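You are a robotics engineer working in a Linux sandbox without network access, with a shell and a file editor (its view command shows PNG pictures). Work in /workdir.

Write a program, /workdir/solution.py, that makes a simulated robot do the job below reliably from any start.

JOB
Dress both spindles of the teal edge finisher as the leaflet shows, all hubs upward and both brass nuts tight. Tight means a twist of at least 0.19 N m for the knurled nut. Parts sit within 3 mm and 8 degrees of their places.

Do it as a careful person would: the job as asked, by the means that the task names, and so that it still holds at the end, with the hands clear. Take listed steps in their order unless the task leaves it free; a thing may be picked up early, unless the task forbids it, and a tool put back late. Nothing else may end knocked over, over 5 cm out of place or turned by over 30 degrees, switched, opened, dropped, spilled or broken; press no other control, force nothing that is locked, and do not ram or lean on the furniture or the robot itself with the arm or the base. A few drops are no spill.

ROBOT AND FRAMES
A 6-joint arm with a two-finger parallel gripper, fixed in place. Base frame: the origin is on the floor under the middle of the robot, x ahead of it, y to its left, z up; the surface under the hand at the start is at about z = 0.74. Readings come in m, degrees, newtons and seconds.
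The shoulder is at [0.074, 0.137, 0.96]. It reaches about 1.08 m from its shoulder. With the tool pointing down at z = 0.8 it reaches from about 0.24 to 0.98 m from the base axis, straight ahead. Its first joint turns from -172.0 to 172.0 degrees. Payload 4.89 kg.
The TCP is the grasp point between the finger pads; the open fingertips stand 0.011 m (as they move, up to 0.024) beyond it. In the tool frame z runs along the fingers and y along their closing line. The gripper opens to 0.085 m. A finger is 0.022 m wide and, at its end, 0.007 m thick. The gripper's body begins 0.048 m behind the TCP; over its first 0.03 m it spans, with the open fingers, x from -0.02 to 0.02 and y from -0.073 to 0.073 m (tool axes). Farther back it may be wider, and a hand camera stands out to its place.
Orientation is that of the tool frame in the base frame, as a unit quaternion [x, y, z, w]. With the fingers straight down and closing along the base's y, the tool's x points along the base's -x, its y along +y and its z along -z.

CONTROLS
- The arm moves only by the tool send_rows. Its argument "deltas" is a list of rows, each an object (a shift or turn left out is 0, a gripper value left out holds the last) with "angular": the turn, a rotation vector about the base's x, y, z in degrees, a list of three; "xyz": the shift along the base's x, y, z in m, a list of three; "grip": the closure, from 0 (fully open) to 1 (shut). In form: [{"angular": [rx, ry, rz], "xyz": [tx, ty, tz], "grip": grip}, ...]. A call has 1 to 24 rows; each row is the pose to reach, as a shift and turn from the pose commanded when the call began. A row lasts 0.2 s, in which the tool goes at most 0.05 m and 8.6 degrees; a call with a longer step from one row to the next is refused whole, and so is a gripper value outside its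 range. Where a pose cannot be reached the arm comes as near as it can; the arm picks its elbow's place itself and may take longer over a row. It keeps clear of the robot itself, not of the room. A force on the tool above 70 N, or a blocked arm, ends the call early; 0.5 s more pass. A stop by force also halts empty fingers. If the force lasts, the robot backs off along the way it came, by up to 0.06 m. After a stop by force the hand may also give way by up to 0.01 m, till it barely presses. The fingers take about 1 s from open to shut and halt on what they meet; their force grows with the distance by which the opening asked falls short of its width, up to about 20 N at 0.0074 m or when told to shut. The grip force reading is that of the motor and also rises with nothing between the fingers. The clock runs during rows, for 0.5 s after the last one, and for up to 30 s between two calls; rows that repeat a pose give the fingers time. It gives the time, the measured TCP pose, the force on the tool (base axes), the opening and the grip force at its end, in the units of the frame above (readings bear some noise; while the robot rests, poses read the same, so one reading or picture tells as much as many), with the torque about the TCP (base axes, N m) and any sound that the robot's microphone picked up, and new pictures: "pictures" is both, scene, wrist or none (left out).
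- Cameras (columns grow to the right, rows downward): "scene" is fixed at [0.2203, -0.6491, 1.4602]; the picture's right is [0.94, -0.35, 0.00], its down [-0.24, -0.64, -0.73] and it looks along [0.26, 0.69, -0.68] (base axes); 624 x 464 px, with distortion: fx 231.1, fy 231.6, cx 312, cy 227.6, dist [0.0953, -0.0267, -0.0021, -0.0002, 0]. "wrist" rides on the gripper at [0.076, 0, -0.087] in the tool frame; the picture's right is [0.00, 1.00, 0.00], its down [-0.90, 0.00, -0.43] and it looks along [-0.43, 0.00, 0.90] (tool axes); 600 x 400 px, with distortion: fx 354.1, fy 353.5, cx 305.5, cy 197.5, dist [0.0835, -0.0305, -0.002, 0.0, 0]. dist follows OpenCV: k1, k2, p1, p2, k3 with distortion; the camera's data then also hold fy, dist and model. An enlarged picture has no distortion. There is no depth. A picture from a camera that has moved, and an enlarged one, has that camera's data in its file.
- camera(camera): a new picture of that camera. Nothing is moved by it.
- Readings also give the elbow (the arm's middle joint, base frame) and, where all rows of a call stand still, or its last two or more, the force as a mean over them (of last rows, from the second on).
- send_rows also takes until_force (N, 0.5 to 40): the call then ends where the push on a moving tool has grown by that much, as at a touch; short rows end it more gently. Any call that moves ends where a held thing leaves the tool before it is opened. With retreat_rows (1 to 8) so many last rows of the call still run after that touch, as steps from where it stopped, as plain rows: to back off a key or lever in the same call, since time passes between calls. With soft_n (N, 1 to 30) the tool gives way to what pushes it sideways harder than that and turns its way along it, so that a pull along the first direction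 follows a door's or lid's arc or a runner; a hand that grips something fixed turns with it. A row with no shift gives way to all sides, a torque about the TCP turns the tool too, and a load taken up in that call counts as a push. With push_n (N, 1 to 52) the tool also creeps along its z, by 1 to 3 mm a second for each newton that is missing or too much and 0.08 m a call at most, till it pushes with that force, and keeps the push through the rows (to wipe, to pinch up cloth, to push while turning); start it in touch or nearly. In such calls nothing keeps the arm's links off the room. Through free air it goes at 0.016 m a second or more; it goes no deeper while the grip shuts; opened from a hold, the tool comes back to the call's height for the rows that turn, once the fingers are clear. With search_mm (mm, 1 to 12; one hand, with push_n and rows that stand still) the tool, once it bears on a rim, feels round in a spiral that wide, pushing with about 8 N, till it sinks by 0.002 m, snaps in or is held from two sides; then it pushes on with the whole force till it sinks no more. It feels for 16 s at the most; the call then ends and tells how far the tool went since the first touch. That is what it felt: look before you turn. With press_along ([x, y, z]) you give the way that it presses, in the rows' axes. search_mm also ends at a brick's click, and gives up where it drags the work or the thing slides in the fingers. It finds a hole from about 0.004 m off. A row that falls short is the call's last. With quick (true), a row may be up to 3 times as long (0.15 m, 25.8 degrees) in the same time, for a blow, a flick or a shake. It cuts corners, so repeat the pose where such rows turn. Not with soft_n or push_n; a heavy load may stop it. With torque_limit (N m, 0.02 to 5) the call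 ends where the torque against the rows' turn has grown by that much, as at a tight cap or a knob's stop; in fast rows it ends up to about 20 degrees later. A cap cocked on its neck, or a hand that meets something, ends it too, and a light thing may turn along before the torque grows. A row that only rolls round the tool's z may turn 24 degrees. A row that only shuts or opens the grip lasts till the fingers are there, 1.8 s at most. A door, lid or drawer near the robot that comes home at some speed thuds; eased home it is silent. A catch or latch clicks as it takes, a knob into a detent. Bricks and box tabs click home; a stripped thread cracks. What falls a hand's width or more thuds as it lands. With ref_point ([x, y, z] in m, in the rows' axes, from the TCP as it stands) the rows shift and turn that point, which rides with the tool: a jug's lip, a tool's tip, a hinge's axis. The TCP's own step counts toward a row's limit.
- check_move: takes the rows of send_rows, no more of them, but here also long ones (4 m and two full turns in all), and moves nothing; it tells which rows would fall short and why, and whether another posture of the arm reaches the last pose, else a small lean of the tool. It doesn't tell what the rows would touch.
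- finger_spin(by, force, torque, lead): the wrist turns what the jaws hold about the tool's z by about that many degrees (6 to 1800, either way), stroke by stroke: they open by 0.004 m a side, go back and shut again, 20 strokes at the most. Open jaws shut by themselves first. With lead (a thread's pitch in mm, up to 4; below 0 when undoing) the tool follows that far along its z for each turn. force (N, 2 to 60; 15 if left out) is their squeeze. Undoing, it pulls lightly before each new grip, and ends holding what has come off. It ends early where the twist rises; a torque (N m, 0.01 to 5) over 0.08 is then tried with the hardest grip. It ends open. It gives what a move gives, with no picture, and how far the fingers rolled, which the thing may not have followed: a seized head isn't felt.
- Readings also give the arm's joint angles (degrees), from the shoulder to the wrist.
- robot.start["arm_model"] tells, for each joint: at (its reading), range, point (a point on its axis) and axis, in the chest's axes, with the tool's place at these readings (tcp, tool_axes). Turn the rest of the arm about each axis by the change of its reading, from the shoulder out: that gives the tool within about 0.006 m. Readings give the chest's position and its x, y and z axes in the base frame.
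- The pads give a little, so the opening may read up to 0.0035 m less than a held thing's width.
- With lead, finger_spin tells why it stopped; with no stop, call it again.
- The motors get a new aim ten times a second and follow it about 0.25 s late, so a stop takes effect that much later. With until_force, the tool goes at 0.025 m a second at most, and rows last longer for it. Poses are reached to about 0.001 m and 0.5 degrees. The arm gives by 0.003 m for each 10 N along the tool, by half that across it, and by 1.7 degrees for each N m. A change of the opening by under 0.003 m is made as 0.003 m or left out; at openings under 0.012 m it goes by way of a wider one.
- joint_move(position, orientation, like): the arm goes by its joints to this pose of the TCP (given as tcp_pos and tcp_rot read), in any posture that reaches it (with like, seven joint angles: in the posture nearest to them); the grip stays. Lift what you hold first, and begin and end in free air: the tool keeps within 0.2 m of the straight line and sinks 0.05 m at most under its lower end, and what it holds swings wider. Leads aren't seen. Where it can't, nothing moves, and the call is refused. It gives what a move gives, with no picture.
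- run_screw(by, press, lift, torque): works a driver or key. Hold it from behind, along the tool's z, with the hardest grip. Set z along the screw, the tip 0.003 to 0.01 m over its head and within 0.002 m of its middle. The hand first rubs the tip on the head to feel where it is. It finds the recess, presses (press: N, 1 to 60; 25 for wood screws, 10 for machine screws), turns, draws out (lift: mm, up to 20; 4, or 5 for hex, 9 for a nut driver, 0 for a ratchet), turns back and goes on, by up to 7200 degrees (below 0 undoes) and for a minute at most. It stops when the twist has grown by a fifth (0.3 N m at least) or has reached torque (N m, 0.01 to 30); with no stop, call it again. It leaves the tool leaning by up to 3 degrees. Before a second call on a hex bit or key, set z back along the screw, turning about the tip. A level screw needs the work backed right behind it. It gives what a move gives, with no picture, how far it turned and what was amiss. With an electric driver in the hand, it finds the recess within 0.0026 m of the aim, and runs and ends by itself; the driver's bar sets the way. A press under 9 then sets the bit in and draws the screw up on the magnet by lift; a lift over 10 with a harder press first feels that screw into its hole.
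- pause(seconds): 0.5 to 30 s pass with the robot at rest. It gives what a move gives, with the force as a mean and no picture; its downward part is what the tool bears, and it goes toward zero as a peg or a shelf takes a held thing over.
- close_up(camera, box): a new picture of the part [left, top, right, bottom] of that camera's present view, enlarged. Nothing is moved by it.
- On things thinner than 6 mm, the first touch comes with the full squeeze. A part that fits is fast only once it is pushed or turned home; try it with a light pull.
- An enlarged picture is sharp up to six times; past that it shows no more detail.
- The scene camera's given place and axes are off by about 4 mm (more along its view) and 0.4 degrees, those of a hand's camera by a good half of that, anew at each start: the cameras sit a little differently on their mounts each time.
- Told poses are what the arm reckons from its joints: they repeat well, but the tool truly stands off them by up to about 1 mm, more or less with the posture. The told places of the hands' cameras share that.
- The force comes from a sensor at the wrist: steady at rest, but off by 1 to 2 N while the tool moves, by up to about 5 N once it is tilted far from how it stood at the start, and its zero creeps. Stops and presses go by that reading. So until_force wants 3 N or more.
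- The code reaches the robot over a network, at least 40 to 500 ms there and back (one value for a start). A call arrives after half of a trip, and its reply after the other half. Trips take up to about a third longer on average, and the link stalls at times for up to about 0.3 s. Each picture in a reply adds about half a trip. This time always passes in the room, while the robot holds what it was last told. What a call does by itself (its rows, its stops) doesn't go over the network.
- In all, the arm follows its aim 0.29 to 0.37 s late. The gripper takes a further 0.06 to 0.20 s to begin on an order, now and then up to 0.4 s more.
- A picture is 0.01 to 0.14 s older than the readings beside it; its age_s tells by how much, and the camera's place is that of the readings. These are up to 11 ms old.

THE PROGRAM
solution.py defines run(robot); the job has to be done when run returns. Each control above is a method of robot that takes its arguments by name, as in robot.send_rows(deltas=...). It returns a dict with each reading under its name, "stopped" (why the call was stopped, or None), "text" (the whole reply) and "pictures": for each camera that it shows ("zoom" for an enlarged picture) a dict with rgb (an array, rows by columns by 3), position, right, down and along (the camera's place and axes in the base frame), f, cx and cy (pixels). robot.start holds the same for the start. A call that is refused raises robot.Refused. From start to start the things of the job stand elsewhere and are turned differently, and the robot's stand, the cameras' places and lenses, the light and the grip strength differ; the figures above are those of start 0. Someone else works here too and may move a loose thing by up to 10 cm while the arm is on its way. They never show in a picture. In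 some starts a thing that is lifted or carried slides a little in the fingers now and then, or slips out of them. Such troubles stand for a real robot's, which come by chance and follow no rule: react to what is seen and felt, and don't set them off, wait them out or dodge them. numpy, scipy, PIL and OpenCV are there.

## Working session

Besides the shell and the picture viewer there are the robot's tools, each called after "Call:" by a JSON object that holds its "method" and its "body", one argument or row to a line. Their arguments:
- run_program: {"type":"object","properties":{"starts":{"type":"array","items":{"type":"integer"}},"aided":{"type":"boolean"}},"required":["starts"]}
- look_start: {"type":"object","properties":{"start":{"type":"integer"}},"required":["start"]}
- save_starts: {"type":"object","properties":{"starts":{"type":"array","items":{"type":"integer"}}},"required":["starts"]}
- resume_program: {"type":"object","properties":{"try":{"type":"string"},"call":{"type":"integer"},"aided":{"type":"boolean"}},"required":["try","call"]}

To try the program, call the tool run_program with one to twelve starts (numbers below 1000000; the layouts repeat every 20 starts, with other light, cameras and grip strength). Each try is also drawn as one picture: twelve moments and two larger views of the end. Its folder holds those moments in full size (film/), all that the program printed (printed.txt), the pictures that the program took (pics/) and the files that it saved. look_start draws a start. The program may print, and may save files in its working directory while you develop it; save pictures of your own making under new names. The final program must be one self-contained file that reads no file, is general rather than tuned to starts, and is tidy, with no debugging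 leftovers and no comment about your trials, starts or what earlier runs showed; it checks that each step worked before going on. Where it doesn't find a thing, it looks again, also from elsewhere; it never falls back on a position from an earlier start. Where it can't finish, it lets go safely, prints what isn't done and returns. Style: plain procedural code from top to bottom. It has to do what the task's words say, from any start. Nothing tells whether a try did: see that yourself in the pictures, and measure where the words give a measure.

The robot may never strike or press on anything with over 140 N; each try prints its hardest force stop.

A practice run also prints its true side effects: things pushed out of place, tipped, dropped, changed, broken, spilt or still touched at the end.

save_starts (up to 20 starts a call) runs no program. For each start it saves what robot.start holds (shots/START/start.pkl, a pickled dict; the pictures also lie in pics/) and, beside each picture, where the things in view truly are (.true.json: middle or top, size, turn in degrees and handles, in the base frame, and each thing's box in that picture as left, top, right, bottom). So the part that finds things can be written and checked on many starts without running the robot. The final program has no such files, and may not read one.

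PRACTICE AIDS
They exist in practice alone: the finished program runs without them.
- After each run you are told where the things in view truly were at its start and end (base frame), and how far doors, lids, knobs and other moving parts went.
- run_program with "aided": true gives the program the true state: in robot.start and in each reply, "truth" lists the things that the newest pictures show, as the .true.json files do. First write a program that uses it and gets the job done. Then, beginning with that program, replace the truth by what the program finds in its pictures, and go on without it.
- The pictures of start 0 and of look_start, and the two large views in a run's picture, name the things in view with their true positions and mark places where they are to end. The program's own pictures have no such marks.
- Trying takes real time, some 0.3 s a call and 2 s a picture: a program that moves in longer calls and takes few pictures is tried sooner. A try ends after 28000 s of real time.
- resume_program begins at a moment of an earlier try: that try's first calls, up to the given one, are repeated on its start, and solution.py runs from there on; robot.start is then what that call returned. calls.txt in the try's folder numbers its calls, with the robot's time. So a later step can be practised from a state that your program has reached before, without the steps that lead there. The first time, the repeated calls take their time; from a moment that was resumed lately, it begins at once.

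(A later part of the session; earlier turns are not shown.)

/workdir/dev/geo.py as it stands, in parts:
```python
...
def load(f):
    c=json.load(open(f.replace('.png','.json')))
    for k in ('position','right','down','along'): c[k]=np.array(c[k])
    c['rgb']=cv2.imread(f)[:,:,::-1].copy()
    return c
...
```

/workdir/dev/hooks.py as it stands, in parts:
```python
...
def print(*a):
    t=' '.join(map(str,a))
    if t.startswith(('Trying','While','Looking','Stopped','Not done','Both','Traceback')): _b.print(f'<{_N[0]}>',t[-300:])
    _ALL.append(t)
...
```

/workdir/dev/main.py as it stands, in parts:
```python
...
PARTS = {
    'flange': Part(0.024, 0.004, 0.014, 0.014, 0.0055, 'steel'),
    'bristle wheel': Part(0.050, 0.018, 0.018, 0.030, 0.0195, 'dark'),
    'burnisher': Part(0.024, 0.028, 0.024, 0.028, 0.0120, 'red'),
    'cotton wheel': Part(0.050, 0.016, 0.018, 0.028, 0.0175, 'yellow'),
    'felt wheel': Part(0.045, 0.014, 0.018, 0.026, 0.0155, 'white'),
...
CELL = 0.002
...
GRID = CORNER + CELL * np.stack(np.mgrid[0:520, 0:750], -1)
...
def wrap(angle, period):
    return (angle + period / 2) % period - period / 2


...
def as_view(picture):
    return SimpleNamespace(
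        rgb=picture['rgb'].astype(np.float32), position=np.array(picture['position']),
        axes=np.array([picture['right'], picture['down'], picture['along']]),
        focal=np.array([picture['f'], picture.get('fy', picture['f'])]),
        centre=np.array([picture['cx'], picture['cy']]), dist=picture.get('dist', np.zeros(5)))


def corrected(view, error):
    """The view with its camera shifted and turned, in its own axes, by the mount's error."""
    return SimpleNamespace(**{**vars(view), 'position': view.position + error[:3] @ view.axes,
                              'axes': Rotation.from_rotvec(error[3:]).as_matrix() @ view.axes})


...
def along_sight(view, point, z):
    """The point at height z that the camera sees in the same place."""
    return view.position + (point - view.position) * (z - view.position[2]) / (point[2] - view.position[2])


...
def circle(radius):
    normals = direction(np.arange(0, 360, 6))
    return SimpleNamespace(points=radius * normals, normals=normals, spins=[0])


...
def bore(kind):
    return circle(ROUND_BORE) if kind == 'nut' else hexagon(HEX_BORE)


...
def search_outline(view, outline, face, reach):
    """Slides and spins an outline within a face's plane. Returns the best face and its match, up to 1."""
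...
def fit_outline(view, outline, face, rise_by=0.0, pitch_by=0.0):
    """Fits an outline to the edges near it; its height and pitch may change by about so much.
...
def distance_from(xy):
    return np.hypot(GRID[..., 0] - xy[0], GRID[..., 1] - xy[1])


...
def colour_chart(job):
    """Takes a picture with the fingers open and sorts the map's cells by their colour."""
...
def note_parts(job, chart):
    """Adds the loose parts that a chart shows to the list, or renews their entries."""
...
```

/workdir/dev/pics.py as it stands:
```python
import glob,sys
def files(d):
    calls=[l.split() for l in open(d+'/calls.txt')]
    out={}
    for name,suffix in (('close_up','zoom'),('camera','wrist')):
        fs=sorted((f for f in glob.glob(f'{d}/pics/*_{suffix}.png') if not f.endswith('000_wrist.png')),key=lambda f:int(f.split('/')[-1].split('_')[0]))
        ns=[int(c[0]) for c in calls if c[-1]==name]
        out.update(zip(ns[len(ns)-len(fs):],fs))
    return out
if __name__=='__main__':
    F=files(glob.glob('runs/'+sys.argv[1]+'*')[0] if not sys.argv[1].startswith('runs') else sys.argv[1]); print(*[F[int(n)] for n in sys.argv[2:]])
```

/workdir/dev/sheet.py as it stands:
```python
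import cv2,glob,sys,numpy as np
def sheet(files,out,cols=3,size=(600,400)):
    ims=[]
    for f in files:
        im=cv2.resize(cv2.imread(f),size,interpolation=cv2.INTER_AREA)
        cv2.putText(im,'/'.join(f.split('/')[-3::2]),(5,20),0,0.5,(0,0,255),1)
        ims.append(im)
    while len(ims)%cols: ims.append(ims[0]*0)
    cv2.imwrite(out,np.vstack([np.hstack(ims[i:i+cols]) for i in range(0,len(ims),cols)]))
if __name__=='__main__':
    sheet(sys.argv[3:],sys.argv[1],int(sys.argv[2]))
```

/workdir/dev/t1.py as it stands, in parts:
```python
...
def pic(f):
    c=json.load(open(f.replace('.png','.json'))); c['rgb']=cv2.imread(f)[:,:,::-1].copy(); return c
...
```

View /tmp/s.png

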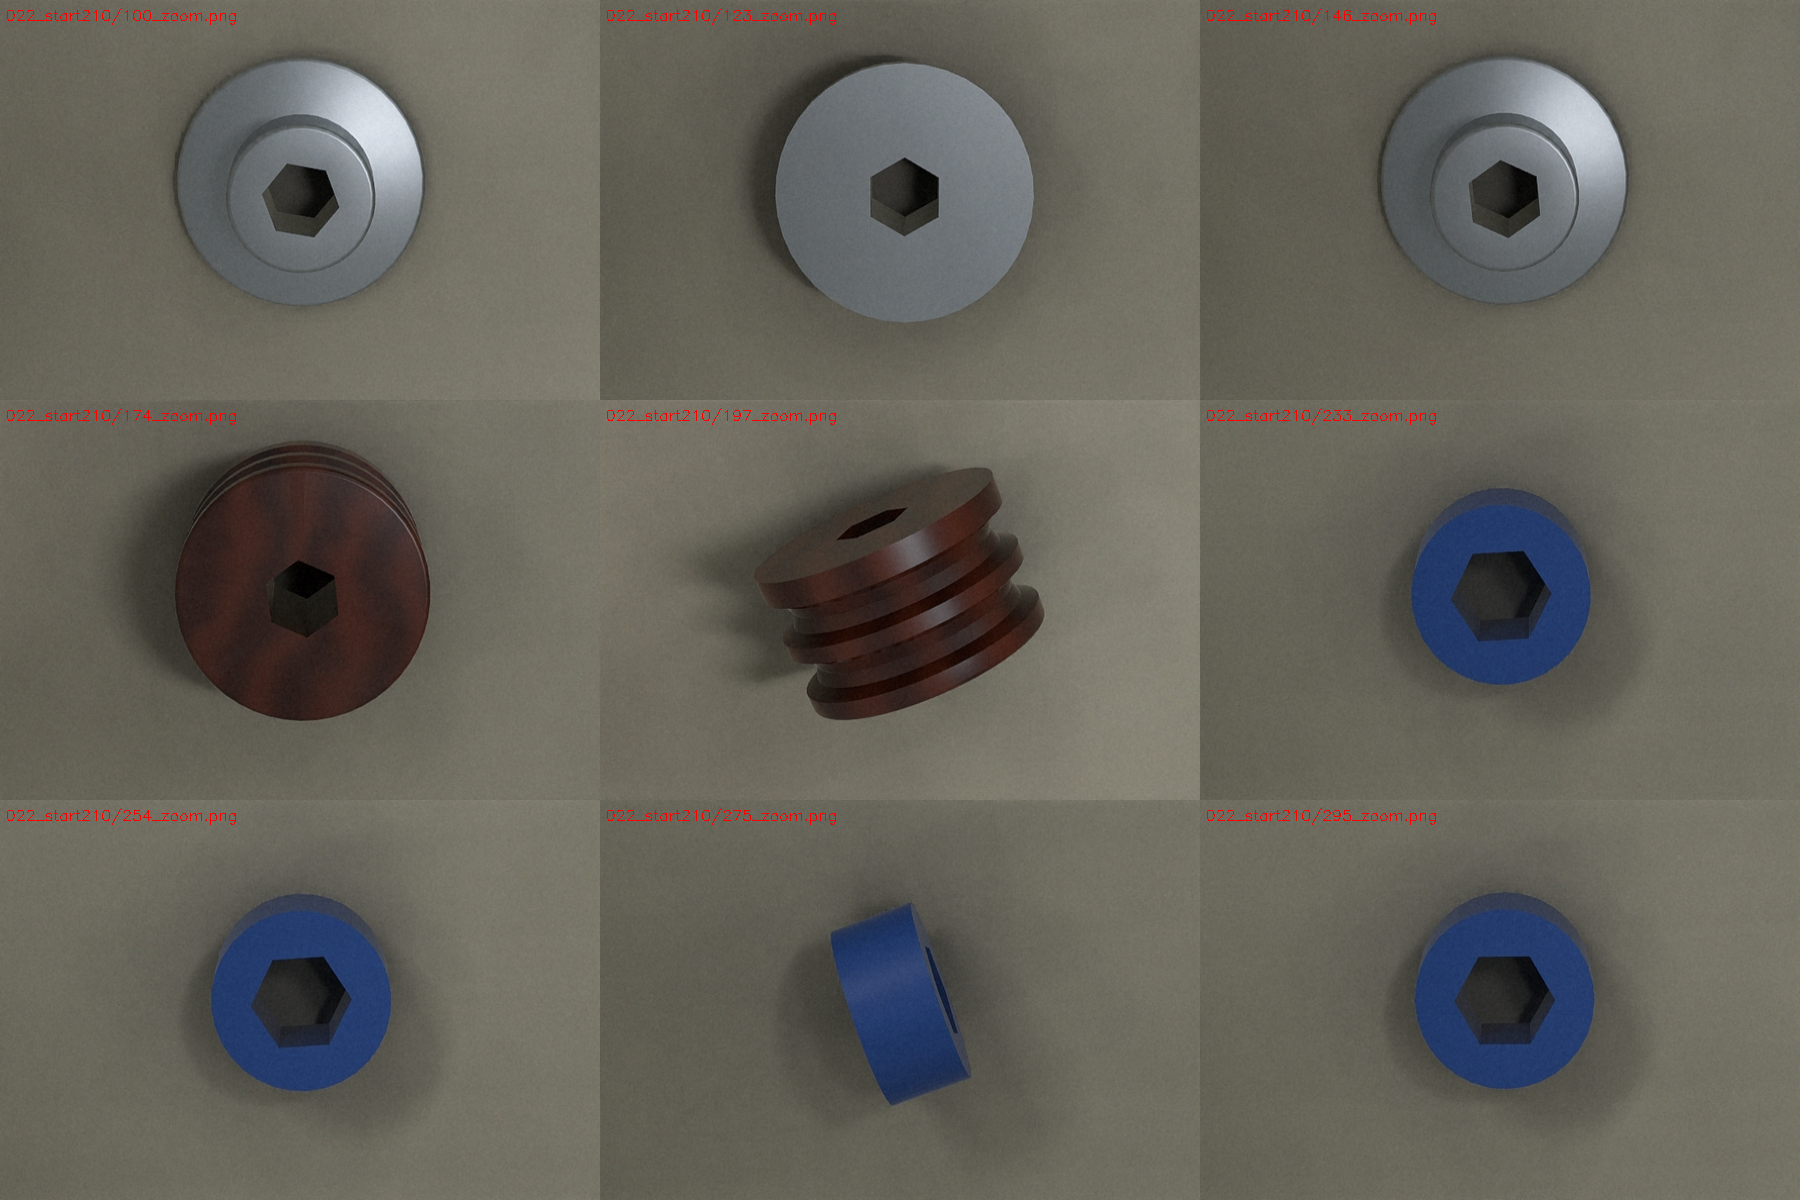

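Call:
{"method": "run_program", "body": {
  "starts": [210,203],
  "aided": true
}}

```text
start 210: the program ran to its end; ended at 762 s after 345 calls; force stops 0; side effects: none; picture: runs/023_start210/film.png
truly, at the start (base frame, m): steel flange middle [0.589, 0.324, 0.747], turned 151.0 degrees; bristle wheel middle [0.58, 0.1, 0.755], turned -97.0 degrees; grooved burnisher middle [0.665, 0.454, 0.754], turned -37.0 degrees; steel flange middle [0.598, -0.122, 0.747], turned 172.0 degrees; cotton wheel middle [0.695, -0.485, 0.754], turned -92.0 degrees; felt wheel middle [0.687, -0.295, 0.753], turned -97.0 degrees; spacer middle [0.57, -0.324, 0.746], turned 101.0 degrees; knurled nut middle [0.531, 0.219, 0.748], turned 48.0 degrees; knurled nut middle [0.583, -0.013, 0.748], turned -164.0 degrees
truly, at the end (base frame, m): steel flange middle [0.589, 0.324, 0.747], turned 151.0 degrees; bristle wheel middle [0.58, 0.1, 0.755], turned -97.0 degrees; grooved burnisher middle [0.665, 0.454, 0.754], turned -37.0 degrees; steel flange middle [0.598, -0.122, 0.747], turned 172.0 degrees; cotton wheel middle [0.695, -0.485, 0.754], turned -92.0 degrees; felt wheel middle [0.687, -0.295, 0.753], turned -97.0 degrees; spacer middle [0.57, -0.324, 0.746], turned 101.0 degrees; knurled nut middle [0.531, 0.448, 0.748], turned -53.0 degrees; knurled nut middle [0.583, -0.013, 0.748], turned -164.0 degrees
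67 nut upright [0.531, 0.445, 0.748] yaw 66.0 tilt 0
   took 4 turn 35 -62.0 put [0.53 0.43] 31 56
86 nut flipped [0.527, 0.44, 0.748] yaw -99.0 tilt 180
   took 4 turn 35 -62.0 put [0.53 0.43] 31 56
105 nut flipped back [0.523, 0.439, 0.748] yaw 68.0 tilt 0
   took 4 turn 35 -62.0 put [0.53 0.44] 0 28
124 nut side 43 [0.537, 0.449, 0.757] yaw -47.0 tilt 90
   took 0 turn 0 45.0 put [0.54 0.45] 0 -45
143 nut righted [0.53, 0.444, 0.748] yaw 28.0 tilt 0
168 nut upright [0.531, 0.447, 0.748] yaw 28.0 tilt 0
   took 4 turn 45 -62.0 put [0.53 0.43] 31 56
187 nut flipped [0.533, 0.447, 0.748] yaw -40.0 tilt 180
   took 4 turn 45 -62.0 put [0.53 0.43] 31 56
206 nut flipped back [0.527, 0.431, 0.748] yaw 22.0 tilt 0
   took 4 turn 35 -62.0 put [0.53 0.44] 0 28
225 nut side 43 [0.538, 0.451, 0.757] yaw -46.0 tilt 90
   took 0 turn 0 45.0 put [0.54 0.45] 0 -45
244 nut righted [0.53, 0.446, 0.748] yaw -19.0 tilt 0
269 nut upright [0.53, 0.446, 0.748] yaw -19.0 tilt 0
   took 4 turn 35 -62.0 put [0.53 0.43] 31 56
288 nut flipped [0.527, 0.437, 0.748] yaw -11.0 tilt 180
   took 4 turn 35 -62.0 put [0.53 0.43] 31 56
307 nut flipped back [0.524, 0.437, 0.748] yaw -19.0 tilt 0
   took 4 turn 35 -62.0 put [0.53 0.44] 0 28
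326 nut side 43 [0.536, 0.453, 0.757] yaw -46.0 tilt 90
   took 0 turn 0 45.0 put [0.54 0.45] 0 -45
345 nut righted [0.531, 0.448, 0.748] yaw -53.0 tilt 0

start 203: the program ran to its end; ended at 254 s after 125 calls; force stops 0; side effects: none; picture: runs/023_start203/film.png
truly, at the start (base frame, m): steel flange middle [0.666, 0.318, 0.747], turned -108.0 degrees; bristle wheel middle [0.785, 0.298, 0.755], turned -163.0 degrees; grooved burnisher middle [0.604, 0.152, 0.754], turned 39.0 degrees; steel flange middle [0.538, -0.311, 0.747], turned 62.0 degrees; cotton wheel middle [0.763, -0.287, 0.754], turned -15.0 degrees; felt wheel middle [0.93, -0.043, 0.753], turned 32.0 degrees; spacer middle [0.549, -0.18, 0.746], turned -146.0 degrees; knurled nut middle [0.801, 0.196, 0.748], turned 12.0 degrees; knurled nut middle [0.621, -0.144, 0.748], turned 138.0 degrees
truly, at the end (base frame, m): steel flange middle [0.666, 0.318, 0.747], turned -108.0 degrees; bristle wheel middle [0.785, 0.298, 0.755], turned -163.0 degrees; grooved burnisher middle [0.604, 0.152, 0.754], turned 39.0 degrees; steel flange middle [0.538, -0.311, 0.747], turned 62.0 degrees; cotton wheel middle [0.763, -0.287, 0.754], turned -15.0 degrees; felt wheel middle [0.93, -0.043, 0.753], turned 32.0 degrees; spacer middle [0.549, -0.18, 0.746], turned -146.0 degrees; knurled nut middle [0.481, -0.049, 0.748], turned -65.0 degrees; knurled nut middle [0.599, -0.217, 0.748], turned 137.0 degrees
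67 nut upright [0.538, -0.008, 0.748] yaw -49.0 tilt 0
74 setback nut stopped in row 12: the held thing left the tool; the commanded pose is now the measured one
88 setback nut stopped in row 7: the held thing left the tool; the commanded pose is now the measured one
116 nut upright [0.54, -0.012, 0.748] yaw -40.0 tilt 0
123 setback nut stopped in row 14: the held thing left the tool; the commanded pose is now the measured one
```

```bash
cd /workdir; grep -v "truth\|fit_outline\|best_outline" runs/023_start203/log.txt | cut -c1-200 | sed -n '18,75p'; python3 dev/sheet.py /tmp/s.png 3 $(python3 dev/pics.py 023_start210 67 86 83 124 121 225)
```

```text
  [46] measure_bore (nut) -> [0.8011, 0.1968, 0.7557, 0.0, 0.0, 0.0]
  [46] find_part (nut) -> ({kind=nut, xy=[0.8011, 0.1968], floor=0.7397, score=0.8949, lie=upright, axis=0}, [0.8011, 0.1968, 0.7557, 0.0, 0.0, 0.0])
  [46] plan_grasp () -> (4.5000, [0.8011, 0.1968, 0.7663, 59.8747, 0.0])
  [48] t=96.0 p=[0.8008, 0.1965, 0.9649] F=[0.3, -0.5, -0.6] T=[0.07, 0.06, 0.0] w=0.0463 g=0.1  
  [49] t=101.6 p=[0.801, 0.1968, 0.8452] F=[0.6, -0.1, 0.3] T=[0.02, 0.09, 0.01] w=0.0463 g=0.1  
  [50] t=105.8 p=[0.8008, 0.1966, 0.7663] F=[0.3, -0.2, 0.2] T=[0.03, 0.05, 0.01] w=0.0463 g=0.1  
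  [51] measure_bore (nut) -> [0.8012, 0.1971, 0.7557, 0.0, 0.0, 0.0]
  [53] t=108.6 p=[0.8012, 0.1976, 0.7665] F=[0.1, -0.2, 0.0] T=[0.0, 0.04, 0.01] w=0.0341 g=33.0  
  [54] free_spots () -> ([0.54, -0.008], [0.54, 0.268], [0.612, 0.028], [0.54, -0.088], [0.712, 0.18])
  [57] t=121.8 p=[0.5396, -0.0075, 0.7663] F=[0.2, -0.1, 0.4] T=[0.01, 0.05, 0.02] w=0.0341 g=32.2 stopped in row 22: TOUCH 
  [58] t=122.9 p=[0.5396, -0.0075, 0.7663] F=[0.3, -0.4, -0.2] T=[0.06, 0.05, 0.02] w=0.0468 g=0.1  
  [61] t=128.3 p=[0.54, -0.0077, 0.9647] F=[0.7, 0.0, -0.9] T=[0.0, 0.12, -0.01] w=0.0848 g=0.0  
  [65] t=132.6 p=[0.5376, -0.0076, 0.9649] F=[0.4, 0.1, -0.8] T=[-0.02, 0.07, -0.01] w=0.0848 g=0.1  
  [67] plan_grasp () -> (4.5000, [0.5464, 0.0001, 0.7625, 44.0412, -62.0])
  [69] t=137.8 p=[0.5466, 0.0, 0.9649] F=[4.1, 2.4, -2.9] T=[-0.44, 0.61, -0.18] w=0.046 g=0.0  
  [70] t=143.3 p=[0.5462, 0.0, 0.8461] F=[4.0, 2.1, -2.1] T=[-0.35, 0.53, -0.18] w=0.046 g=0.1  
  [71] t=147.7 p=[0.5459, 0.0002, 0.7628] F=[4.0, 2.0, -1.9] T=[-0.32, 0.52, -0.18] w=0.046 g=0.0  
  [72] t=149.1 p=[0.5459, 0.0003, 0.763] F=[4.3, 2.2, -1.8] T=[-0.36, 0.55, -0.22] w=0.0335 g=33.0  
  [73] free_spots () -> ([0.54, -0.008], [0.54, 0.268], [0.612, 0.028], [0.54, -0.088], [0.542, 0.072])
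  [74] t=155.1 p=[0.5347, -0.0094, 0.966] F=[-1.0, -1.2, -0.1] T=[0.16, -0.14, 0.08] w=0.0 g=26.0 stopped in row 12: the held thing left the tool; the commanded pose is now the measured one 
  [76] t=157.6 p=[0.5348, -0.0095, 0.9659] F=[-1.1, -1.2, -0.2] T=[0.17, -0.16, 0.08] w=0.0127 g=0.0  
  [78] t=162.2 p=[0.623, -0.1468, 0.965] F=[0.2, -0.2, -0.6] T=[0.02, 0.05, 0.0] w=0.0853 g=0.0  
  [80] measure_bore (nut) -> [0.6214, -0.144, 0.7557, 0.0, 0.0, 0.0]
  [80] find_part (nut) -> ({kind=nut, xy=[0.6214, -0.144], floor=0.7397, score=0.8913, lie=upright, axis=0}, [0.6214, -0.144, 0.7557, 0.0, 0.0, 0.0])
  [80] plan_grasp () -> (0.0000, [0.6214, -0.144, 0.7663, -14.3882, 0.0])
  [82] t=166.4 p=[0.6211, -0.1444, 0.965] F=[0.3, -0.9, -0.2] T=[0.13, 0.06, 0.0] w=0.0463 g=0.2  
  [83] t=172.1 p=[0.6212, -0.1443, 0.8459] F=[0.3, -0.4, 0.0] T=[0.07, 0.06, 0.01] w=0.0463 g=0.1  
  [84] t=176.2 p=[0.6213, -0.1445, 0.7663] F=[0.2, -0.8, 0.1] T=[0.12, 0.05, 0.01] w=0.0463 g=0.0  
  [85] measure_bore (nut) -> [0.6215, -0.1439, 0.7557, 0.0, 0.0, 0.0]
  [87] t=179.0 p=[0.6218, -0.1436, 0.7664] F=[0.4, -0.6, 0.3] T=[0.08, 0.08, 0.01] w=0.0341 g=32.6  
  [88] t=181.0 p=[0.6215, -0.1434, 0.9307] F=[0.1, -0.8, -1.1] T=[0.12, 0.03, -0.01] w=0.0 g=24.7 stopped in row 7: the held thing left the tool; the commanded pose is now the measured one 
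  [90] t=183.5 p=[0.6215, -0.1434, 0.9307] F=[0.2, -0.7, -0.7] T=[0.1, 0.03, 0.0] w=0.0127 g=0.0  
  [93] t=188.9 p=[0.5905, 0.0402, 0.9654] F=[0.5, -1.0, -0.3] T=[0.15, 0.08, 0.0] w=0.0853 g=0.0  
  [95] measure_bore (nut) -> [0.5887, 0.0422, 0.7557, 0.0, 0.0, 0.0]
  [95] find_part (nut) -> ({kind=nut, xy=[0.5887, 0.0422], floor=0.7397, score=0.8879, lie=upright, axis=0}, [0.5887, 0.0422, 0.7557, 0.0, 0.0, 0.0])
  [95] plan_grasp () -> (0.0000, [0.5887, 0.0422, 0.7663, 4.5594, 0.0])
  [97] t=193.3 p=[0.5881, 0.0424, 0.9652] F=[0.6, -1.0, -0.5] T=[0.16, 0.1, 0.01] w=0.046 g=0.1  
  [98] t=198.9 p=[0.5887, 0.0423, 0.8458] F=[-0.1, -0.6, 0.0] T=[0.1, 0.0, 0.02] w=0.046 g=0.1  
  [99] t=203.1 p=[0.5887, 0.0426, 0.7664] F=[0.3, -0.8, 0.0] T=[0.12, 0.06, 0.02] w=0.046 g=0.1  
  [100] measure_bore (nut) -> [0.5889, 0.0421, 0.7557, 0.0, 0.0, 0.0]
  [102] t=206.1 p=[0.5881, 0.0416, 0.7663] F=[0.4, -0.5, -0.1] T=[0.12, 0.08, 0.02] w=0.0335 g=33.0  
  [103] free_spots () -> ([0.54, -0.012], [0.602, -0.064], [0.54, 0.272], [0.61, 0.028], [0.54, 0.07])
  [106] t=217.7 p=[0.5399, -0.0118, 0.7664] F=[0.5, -0.4, 1.0] T=[0.09, 0.1, 0.01] w=0.0335 g=32.9 stopped in row 22: TOUCH 
  [107] t=219.1 p=[0.5399, -0.0117, 0.7664] F=[0.4, -0.5, 0.3] T=[0.08, 0.07, 0.01] w=0.0468 g=0.1  
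  [110] t=224.4 p=[0.5397, -0.0119, 0.9645] F=[0.6, -0.7, -0.6] T=[0.11, 0.12, -0.01] w=0.0848 g=0.0  
  [114] t=228.8 p=[0.5397, -0.0115, 0.9648] F=[0.2, -0.5, -0.4] T=[0.07, 0.05, -0.01] w=0.0848 g=0.0  
  [116] plan_grasp () -> (4.5000, [0.5485, -0.0039, 0.7625, 43.5679, -62.0])
  [118] t=233.9 p=[0.5487, -0.0033, 0.965] F=[4.2, 1.9, -2.7] T=[-0.4, 0.6, -0.22] w=0.046 g=0.0  
  [119] t=239.5 p=[0.5481, -0.0036, 0.8456] F=[4.2, 1.8, -2.2] T=[-0.34, 0.56, -0.22] w=0.046 g=0.0  
  [120] t=243.9 p=[0.549, -0.0036, 0.7622] F=[4.3, 2.4, -2.6] T=[-0.43, 0.61, -0.17] w=0.046 g=0.0  
  [121] t=245.2 p=[0.5491, -0.0036, 0.7623] F=[4.5, 2.5, -2.5] T=[-0.43, 0.58, -0.15] w=0.0335 g=32.7  
  [122] free_spots () -> ([0.54, -0.012], [0.602, -0.064], [0.54, 0.272], [0.61, 0.028], [0.54, 0.07])
  [123] t=251.6 p=[0.5343, -0.0142, 0.9646] F=[-1.0, -1.9, 0.7] T=[0.2, -0.08, 0.16] w=0.0 g=24.6 stopped in row 14: the held thing left the tool; the commanded pose is now the measured one 
  [125] t=254.1 p=[0.5343, -0.0143, 0.9647] F=[-1.0, -1.9, 1.0] T=[0.2, -0.07, 0.15] w=0.0127 g=0.0  Traceback (most recent call last):
  File "/workdir/dev/pics.py", line 11, in <module>
    F=files(glob.glob('runs/'+sys.argv[1]+'*')[0] if not sys.argv[1].startswith('runs') else sys.argv[1]); print(*[F[int(n)] for n in sys.argv[2:]])
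                                                                                                                   ~^^^^^^^^
KeyError: 83
Traceback (most recent call last):
  File "/workdir/dev/sheet.py", line 11, in <module>
    sheet(sys.argv[3:],sys.argv[1],int(sys.argv[2]))
    ~~~~~^^^^^^^^^^^^^^^^^^^^^^^^^^^^^^^^^^^^^^^^^^^
  File "/workdir/dev/sheet.py", line 9, in sheet
    cv2.imwrite(out,np.vstack([np.hstack(ims[i:i+cols]) for i in range(0,len(ims),cols)]))
                    ~~~~~~~~~^^^^^^^^^^^^^^^^^^^^^^^^^^^^^^^^^^^^^^^^^^^^^^^^^^^^^^^^^^^^
ValueError: need at least one array to concatenate
```

View /tmp/s.png

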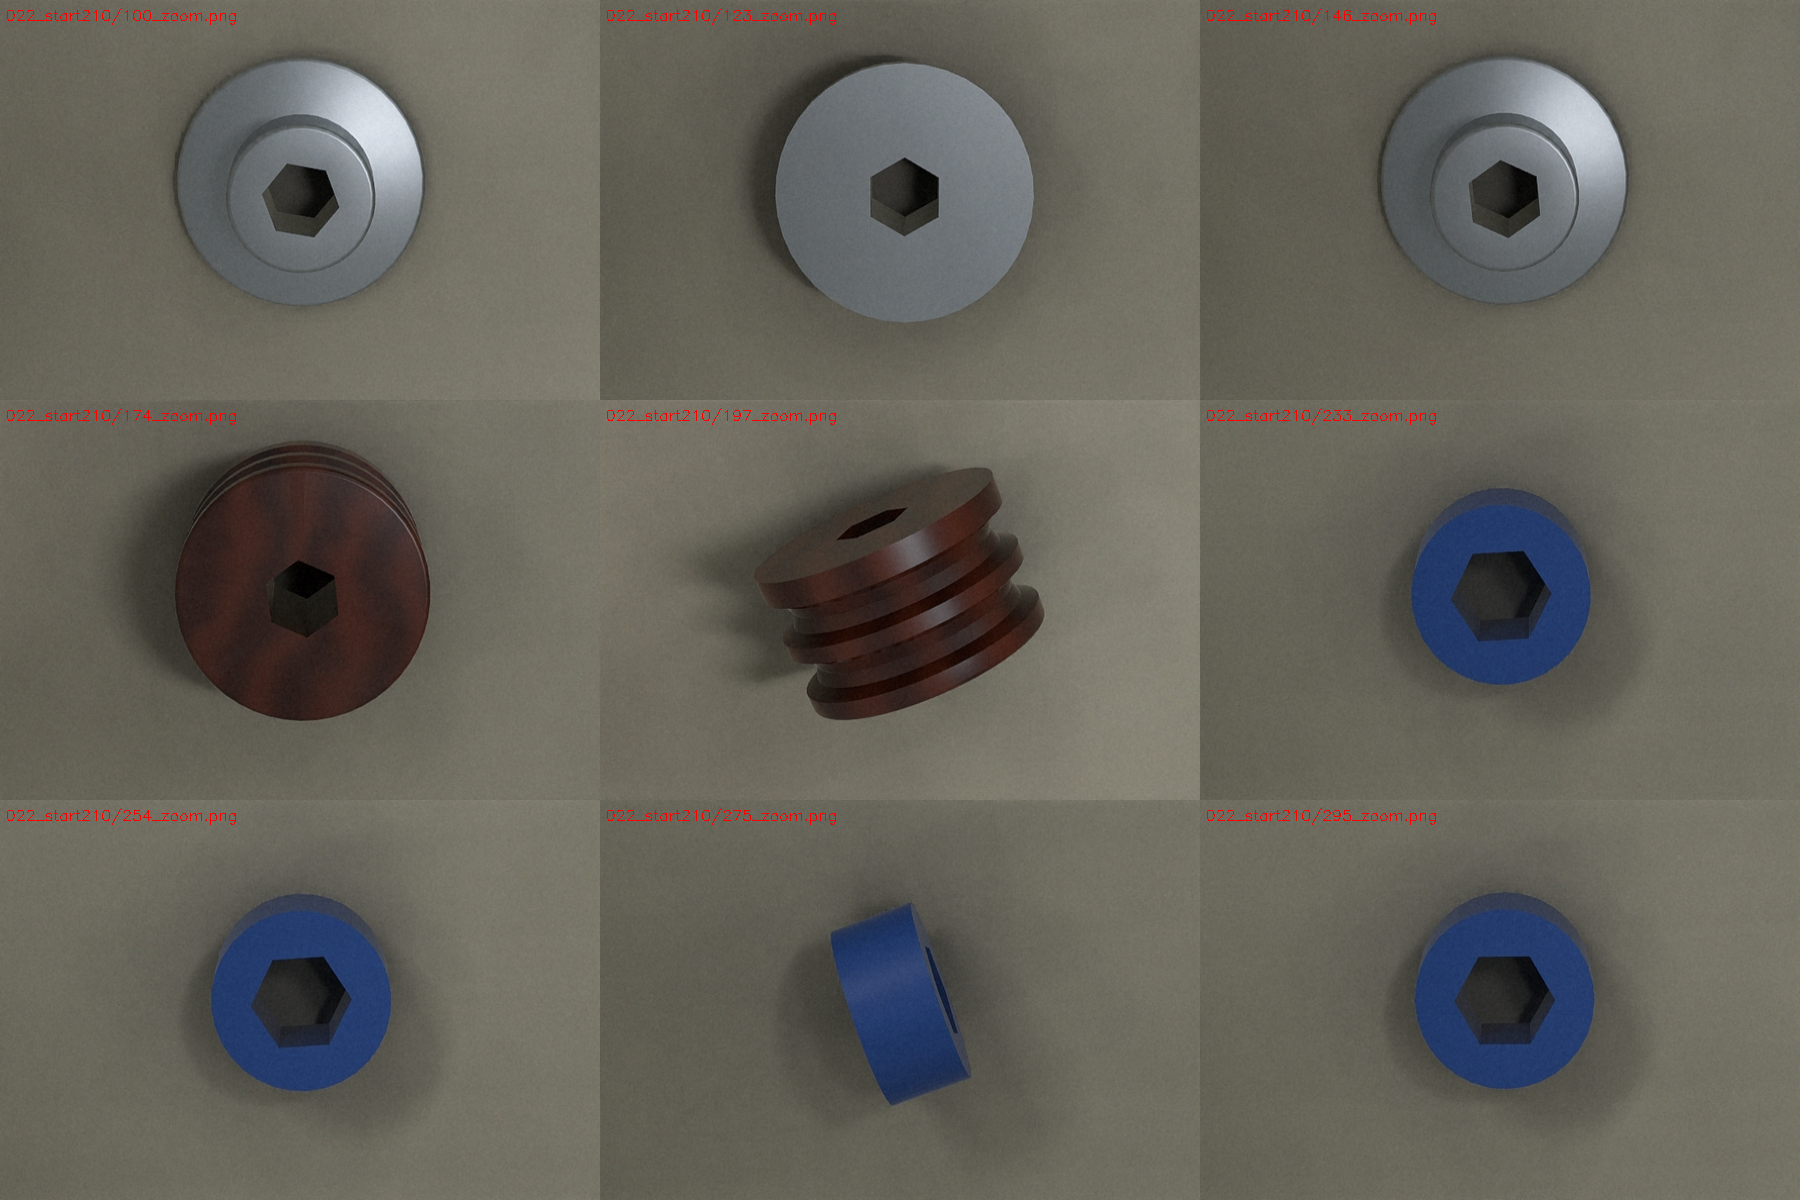

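```bash
cd /workdir; python3 dev/sheet.py /tmp/s.png 3 $(python3 dev/pics.py 023_start210 67 86 82 124 120 225)
```

```text
(no output)
```

View /tmp/s.png

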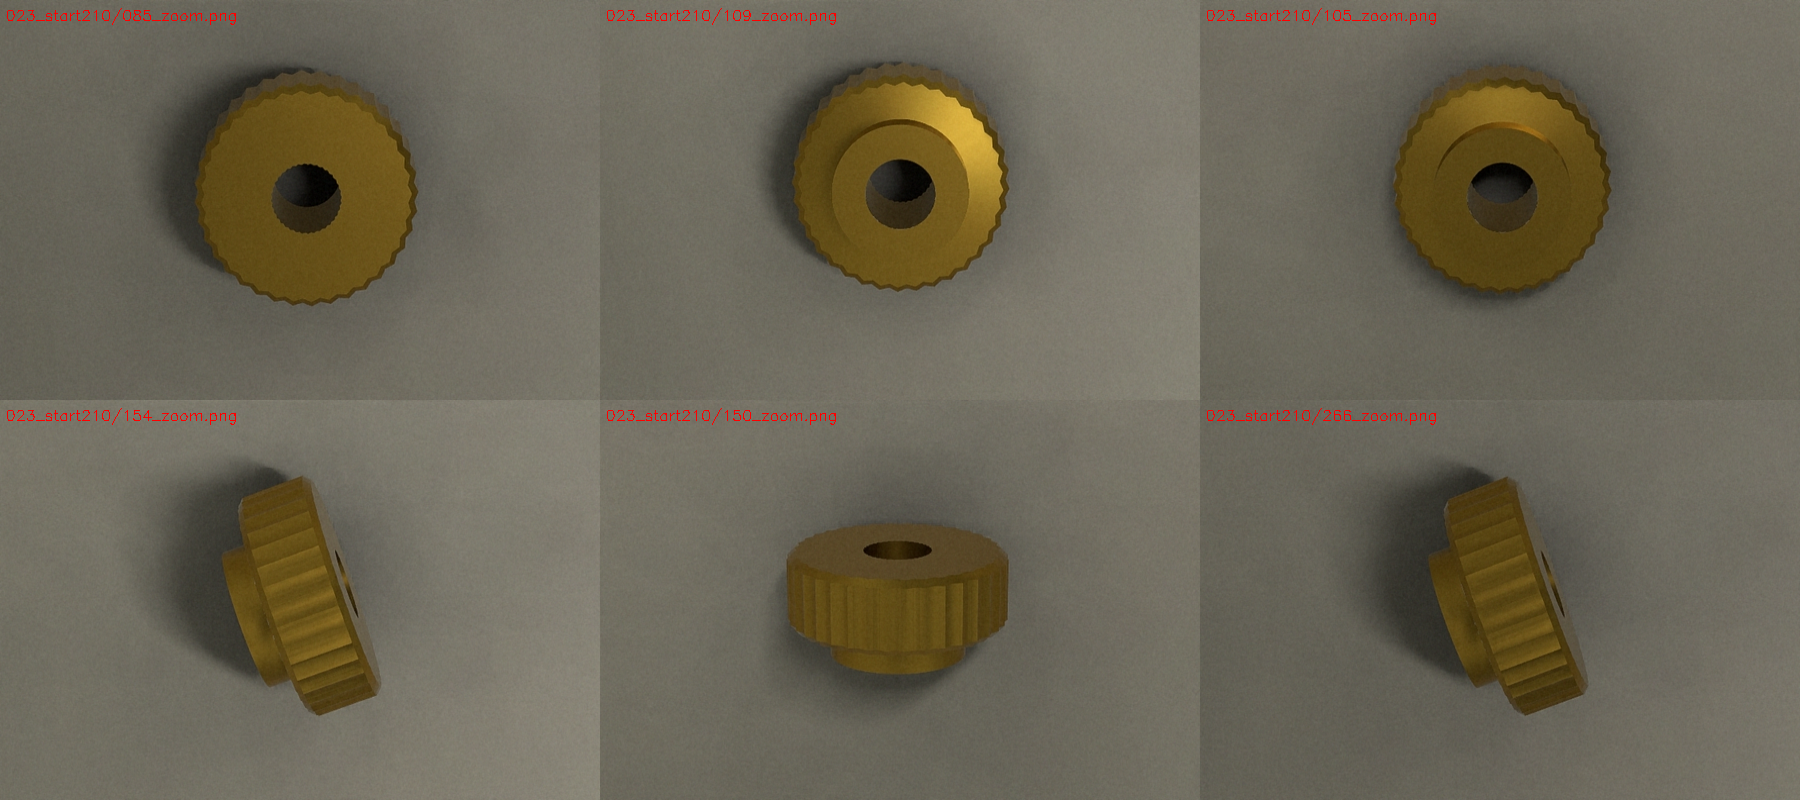

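```bash
cd /workdir; cat > dev/t10.py <<'E'
import sys,glob,pickle,re; sys.path.insert(0,'dev')
import main
from main import *
from t1 import pic
from pics import files
def ring(view,face,r): return search_outline(view,circle(r),face,0.0006)[1]
def lying(chart,kind,xy,floor):
    part=PARTS[kind]
    place=along_sight(chart.view,np.r_[xy,floor+part.radius],chart.level)
    points=GRID[chart.masks[part.colour]&(distance_from(place)<1.5*part.radius+0.004)]
    spread,axes=np.linalg.eigh(np.cov(points.T))
    c=along_sight(chart.view,np.r_[points.mean(0),chart.level],floor+part.radius)
    return c[:2],np.degrees(np.arctan2(axes[1,0],axes[0,0])),np.sqrt(12*spread)/[part.height,2*part.radius],len(points)*CELL**2/(2*part.radius*part.height)
if __name__=='__main__':
  np.set_printoptions(precision=2,suppress=True)
  for d in sys.argv[1:]:
    F=files(d)
    for n,kind,tag,t,table,err in pickle.load(open(d+'/views.pkl','rb')):
        v=corrected(as_view(pic(F[n])),err); part=PARTS[kind]; xy=np.array(t['centre'][:2])
        face,m=search_outline(v,bore(kind),np.r_[xy,table+part.height,0,0,0],0.009); face,share=fit_outline(v,bore(kind),face)
        job=SimpleNamespace(table=table,camera_error=err,loose=[],to_do=[(kind,0)],spindles={'left':np.array([5,5.]),'right':np.array([5,5.1])},facing=0,leaflet=np.zeros(GRID.shape[:2],np.uint8))
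        main.wide_view=lambda job:corrected(as_view(pic(F[n-1])),err); chart=colour_chart(job); note_parts(job,chart)
        e=min(job.loose,key=lambda e:np.linalg.norm(e.xy-xy),default=None)
        c,a,size,area=lying(chart,kind,e.xy,table)
        print(n,kind,t['tilt'],f'bore {m:.2f} {share:.2f} ring',*(f'{ring(v,face,r):.2f}' for r in ((0.0102,0.0105,0.0108) if kind=='nut' else (0.0138,0.014,0.024))),f'| score {e.score:.2f} err',(c-xy)*1000,f'axis err {wrap(a-t["yaw"]-90,180):.0f}',size,f'{area:.2f}')
E
python3 dev/t10.py runs/022_start210 runs/023_start210 runs/023_start203
```

```text
75 flange 0 bore 0.97 1.00 ring 0.68 0.63 0.36 | score 0.92 err [-5.01 -3.98] axis err -36 [2.9  0.87] 2.44
79 flange 0 bore 0.98 1.00 ring 0.79 0.70 0.40 | score 0.92 err [ 1.69 -5.65] axis err -17 [2.88 0.86] 2.40
94 flange 180 bore 0.98 1.00 ring 0.04 0.04 0.95 | score 0.94 err [-3.49 -2.78] axis err 40 [3.1  0.91] 2.77
98 flange 180 bore 0.99 1.00 ring 0.04 0.04 0.97 | score 0.95 err [ 1.   -3.93] axis err -29 [3.13 0.93] 2.86
113 flange 0 bore 0.98 1.00 ring 0.66 0.59 0.33 | score 0.92 err [-5.61 -4.14] axis err -85 [2.92 0.87] 2.45
117 flange 0 bore 0.98 1.00 ring 0.74 0.67 0.41 | score 0.92 err [ 1.43 -6.24] axis err -69 [2.88 0.86] 2.41
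138 burnisher 0 bore 0.77 0.98 ring 0.02 0.02 0.87 | score 0.91 err [-1.48 -1.39] axis err 73 [1.53 0.95] 1.39
142 burnisher 0 bore 0.83 1.00 ring 0.03 0.02 0.90 | score 0.90 err [ 0.26 -1.35] axis err -42 [1.53 0.95] 1.36
158 burnisher 90 bore 0.29 0.81 ring 0.14 0.11 0.04 | score 0.69 err [ 1.31 -2.76] axis err -4 [1.09 0.92] 0.94
162 burnisher 90 bore 0.23 0.65 ring 0.10 0.11 0.15 | score 0.68 err [-2.18  2.78] axis err 1 [1.12 0.89] 0.93
191 spacer 0 bore 0.96 1.00 ring 0.47 0.42 0.04 | score 0.84 err [-1.13  0.32] axis err 56 [2.   0.97] 1.74
195 spacer 0 bore 0.95 1.00 ring 0.46 0.42 0.05 | score 0.84 err [-0.9  -1.24] axis err -64 [2.01 0.99] 1.81
210 spacer 180 bore 0.96 1.00 ring 0.49 0.46 0.05 | score 0.83 err [-1.55  0.64] axis err -55 [2.06 0.96] 1.76
214 spacer 180 bore 0.96 1.00 ring 0.47 0.40 0.04 | score 0.83 err [-1.3  -1.12] axis err 0 [2.01 0.98] 1.74
229 spacer 90 bore 0.40 0.54 ring 0.08 0.09 0.07 | score 0.75 err [ 0.14 -0.72] axis err 1 [1.55 0.92] 1.47
233 spacer 90 bore 0.43 0.50 ring 0.05 0.04 0.03 | score 0.57 err [-0.09 -0.82] axis err -2 [1.17 0.97] 1.17
248 spacer 180 bore 0.96 1.00 ring 0.60 0.52 0.03 | score 0.82 err [-0.99  0.7 ] axis err -79 [2.04 0.96] 1.71
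252 spacer 180 bore 0.96 1.00 ring 0.46 0.41 0.05 | score 0.85 err [-0.86 -1.13] axis err 5 [2.02 0.99] 1.81
63 nut 0 bore 0.88 1.00 ring 0.02 0.02 0.02 | score 0.88 err [-1.59 -2.17] axis err -39 [1.77 0.88] 1.54
67 nut 0 bore 0.92 1.00 ring 0.03 0.03 0.03 | score 0.88 err [ 0.52 -2.32] axis err -45 [1.81 0.87] 1.58
82 nut 180 bore 0.81 0.85 ring 0.31 0.35 0.36 | score 0.87 err [-2.1  -3.19] axis err -42 [1.78 0.86] 1.53
86 nut 180 bore 0.93 1.00 ring 0.45 0.63 0.55 | score 0.87 err [ 1.59 -3.29] axis err 89 [1.8  0.86] 1.53
101 nut 0 bore 0.89 1.00 ring 0.02 0.02 0.02 | score 0.88 err [-1.   -2.19] axis err -34 [1.8  0.87] 1.56
105 nut 0 bore 0.94 1.00 ring 0.04 0.03 0.03 | score 0.89 err [ 1.02 -2.23] axis err -63 [1.8  0.88] 1.60
120 nut 90 bore 0.32 0.70 ring 0.09 0.09 0.08 | score 0.65 err [ 0.17 -1.08] axis err 2 [1.23 0.86] 1.10
124 nut 90 bore 0.29 0.60 ring 0.08 0.09 0.07 | score 0.52 err [ 1.19 -0.7 ] axis err -2 [1.01 0.9 ] 0.93
139 nut 0 bore 0.90 1.00 ring 0.04 0.03 0.03 | score 0.87 err [-0.78 -1.4 ] axis err 15 [1.78 0.87] 1.51
143 nut 0 bore 0.95 1.00 ring 0.04 0.03 0.03 | score 0.87 err [ 1.18 -1.76] axis err 62 [1.81 0.86] 1.56
164 nut 0 bore 0.88 1.00 ring 0.03 0.02 0.04 | score 0.88 err [-0.86 -1.63] axis err 11 [1.8  0.87] 1.54
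168 nut 0 bore 0.94 1.00 ring 0.05 0.06 0.03 | score 0.88 err [ 1.24 -2.26] axis err -46 [1.81 0.89] 1.58
183 nut 180 bore 0.83 0.93 ring 0.33 0.36 0.36 | score 0.87 err [-2.43 -2.4 ] axis err 85 [1.77 0.86] 1.53
187 nut 180 bore 0.92 1.00 ring 0.45 0.62 0.50 | score 0.89 err [ 1.31 -2.58] axis err 57 [1.82 0.88] 1.59
202 nut 0 bore 0.89 1.00 ring 0.04 0.02 0.03 | score 0.88 err [-0.84 -1.07] axis err 22 [1.79 0.88] 1.55
206 nut 0 bore 0.94 1.00 ring 0.03 0.03 0.04 | score 0.89 err [ 1.17 -1.35] axis err -22 [1.85 0.87] 1.60
221 nut 90 bore 0.30 0.68 ring 0.05 0.06 0.05 | score 0.65 err [-0.54 -1.31] axis err 1 [1.23 0.85] 1.08
225 nut 90 bore 0.27 0.70 ring 0.21 0.20 0.18 | score 0.52 err [ 0.45 -0.97] axis err -1 [1.02 0.89] 0.92
240 nut 0 bore 0.91 1.00 ring 0.04 0.03 0.03 | score 0.87 err [-1.23 -1.36] axis err 64 [1.8  0.86] 1.53
244 nut 0 bore 0.94 1.00 ring 0.03 0.03 0.03 | score 0.89 err [ 0.45 -1.86] axis err 47 [1.84 0.88] 1.62
265 nut 0 bore 0.89 1.00 ring 0.04 0.03 0.04 | score 0.88 err [-0.73 -2.1 ] axis err 57 [1.8  0.87] 1.54
269 nut 0 bore 0.93 1.00 ring 0.04 0.03 0.03 | score 0.89 err [ 0.96 -2.28] axis err -63 [1.83 0.88] 1.59
284 nut 180 bore 0.84 0.92 ring 0.32 0.37 0.34 | score 0.87 err [-2.39 -2.92] axis err 57 [1.77 0.87] 1.51
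288 nut 180 bore 0.94 0.97 ring 0.45 0.65 0.53 | score 0.89 err [ 1.06 -3.46] axis err 25 [1.82 0.87] 1.56
303 nut 0 bore 0.88 1.00 ring 0.03 0.06 0.03 | score 0.88 err [-1.3  -1.98] axis err 67 [1.79 0.87] 1.55
307 nut 0 bore 0.94 1.00 ring 0.03 0.05 0.05 | score 0.88 err [ 0.72 -2.15] axis err 8 [1.81 0.87] 1.59
322 nut 90 bore 0.37 0.68 ring 0.06 0.06 0.06 | score 0.64 err [ 0.1  -1.45] axis err 2 [1.21 0.87] 1.08
326 nut 90 bore 0.31 0.52 ring 0.04 0.05 0.06 | score 0.51 err [ 1.19 -1.59] axis err -0 [1.01 0.89] 0.90
341 nut 0 bore 0.91 1.00 ring 0.03 0.04 0.03 | score 0.88 err [-0.63 -1.82] axis err -76 [1.79 0.88] 1.52
345 nut 0 bore 0.94 1.00 ring 0.02 0.02 0.01 | score 0.90 err [ 1.15 -2.11] axis err 26 [1.85 0.87] 1.62
63 nut 0 bore 0.90 1.00 ring 0.02 0.02 0.02 | score 0.89 err [-0.58  1.  ] axis err 46 [1.8  0.89] 1.61
67 nut 0 bore 0.90 1.00 ring 0.02 0.03 0.05 | score 0.88 err [ 0.76 -0.89] axis err -57 [1.8  0.88] 1.60
112 nut 0 bore 0.89 1.00 ring 0.03 0.03 0.02 | score 0.89 err [-1.03  0.17] axis err 42 [1.83 0.88] 1.61
116 nut 0 bore 0.89 1.00 ring 0.02 0.02 0.02 | score 0.88 err [ 0.51 -0.98] axis err -64 [1.78 0.88] 1.58
```

```bash
cd /workdir; cat > dev/t11.py <<'E'
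import sys,glob,pickle,re,collections; sys.path.insert(0,'dev')
from main import *
from t1 import pic
from pics import files
R=collections.defaultdict(list)
for d in sys.argv[1:]:
    try: F=files(d); J=pickle.load(open(d+'/job.pkl','rb')); L=open(d+'/log.txt').read()
    except Exception: continue
    far={int(n) for n in re.findall(r'\[(\d+)\] find_part',L)}
    for n,kind,face in re.findall(r'\[(\d+)\] measure_bore \((.*?)\) -> (\[.*\])',L):
        v=corrected(as_view(pic(F[int(n)])),J['camera_error']); face=np.array(eval(face))
        m=search_outline(v,bore(kind),face,0.0006)[1]
        r=search_outline(v,circle(0.0105 if kind=='nut' else PARTS[kind].hub-0.0002),face,0.0006)[1]
        R[kind,int(n) in far].append((m,r,d[-3:]+':'+n))
for k,v in sorted(R.items()):
    print(k,len(v),'bore',*[f'{m:.2f}' for m in sorted(x[0] for x in v)[:4]],'ring low',*[f'{x[1]:.2f}({x[2]})' for x in sorted(v,key=lambda x:x[1])[:3]],'high',*[f'{x[1]:.2f}({x[2]})' for x in sorted(v,key=lambda x:-x[1])[:(12 if k[0]=='nut' else 1)]])
E
python3 dev/t11.py runs/01[4-7]_start*
```

```text
('bristle wheel', False) 13 bore 0.93 0.95 0.96 0.96 ring low 0.66(205:95) 0.68(206:131) 0.68(210:113) high 0.77(211:112)
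('bristle wheel', True) 13 bore 0.96 0.96 0.97 0.97 ring low 0.92(209:204) 0.93(212:108) 0.93(203:128) high 0.96(211:107)
('burnisher', False) 11 bore 0.98 0.98 0.98 0.98 ring low 0.01(210:135) 0.02(200:117) 0.03(204:117) high 0.07(202:117)
('burnisher', True) 11 bore 0.76 0.77 0.78 0.80 ring low 0.91(209:226) 0.93(203:150) 0.94(210:130) high 0.98(202:112)
('cotton wheel', False) 12 bore 0.96 0.97 0.97 0.97 ring low 0.56(212:172) 0.57(205:139) 0.60(209:291) high 0.71(211:208)
('cotton wheel', True) 17 bore 0.96 0.96 0.96 0.97 ring low 0.83(212:167) 0.84(205:134) 0.85(207:130) high 0.92(202:134)
('felt wheel', False) 12 bore 0.96 0.96 0.96 0.96 ring low 0.54(207:223) 0.60(206:215) 0.63(200:161) high 0.67(211:230)
('felt wheel', True) 15 bore 0.97 0.97 0.97 0.97 ring low 0.76(212:189) 0.77(206:210) 0.77(210:174) high 0.85(202:156)
('flange', False) 25 bore 0.98 0.98 0.98 0.98 ring low 0.63(210:69) 0.63(212:69) 0.65(203:51) high 0.87(211:51)
('flange', True) 29 bore 0.97 0.97 0.97 0.97 ring low 0.66(212:86) 0.67(203:106) 0.69(206:68) high 0.85(211:46)
('nut', False) 24 bore 0.94 0.94 0.94 0.94 ring low 0.02(203:243) 0.02(206:259) 0.02(206:284) high 0.95(211:340) 0.59(211:520) 0.58(211:558) 0.57(211:460) 0.57(211:400) 0.04(209:435) 0.04(204:220) 0.04(202:205) 0.03(210:223) 0.03(202:230) 0.03(203:268) 0.03(204:245)
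('nut', True) 35 bore 0.84 0.85 0.85 0.85 ring low 0.02(207:343) 0.02(203:263) 0.02(207:329) high 0.76(211:395) 0.74(211:515) 0.74(211:455) 0.73(211:553) 0.67(211:335) 0.63(211:320) 0.63(211:305) 0.04(200:225) 0.04(210:243) 0.04(211:269) 0.04(200:200) 0.04(210:218)
('spacer', False) 11 bore 0.95 0.95 0.96 0.96 ring low 0.75(205:183) 0.79(204:198) 0.83(209:388) high 0.91(206:237)
('spacer', True) 11 bore 0.93 0.93 0.93 0.94 ring low 0.85(210:196) 0.86(203:216) 0.87(205:178) high 0.97(211:247)
```

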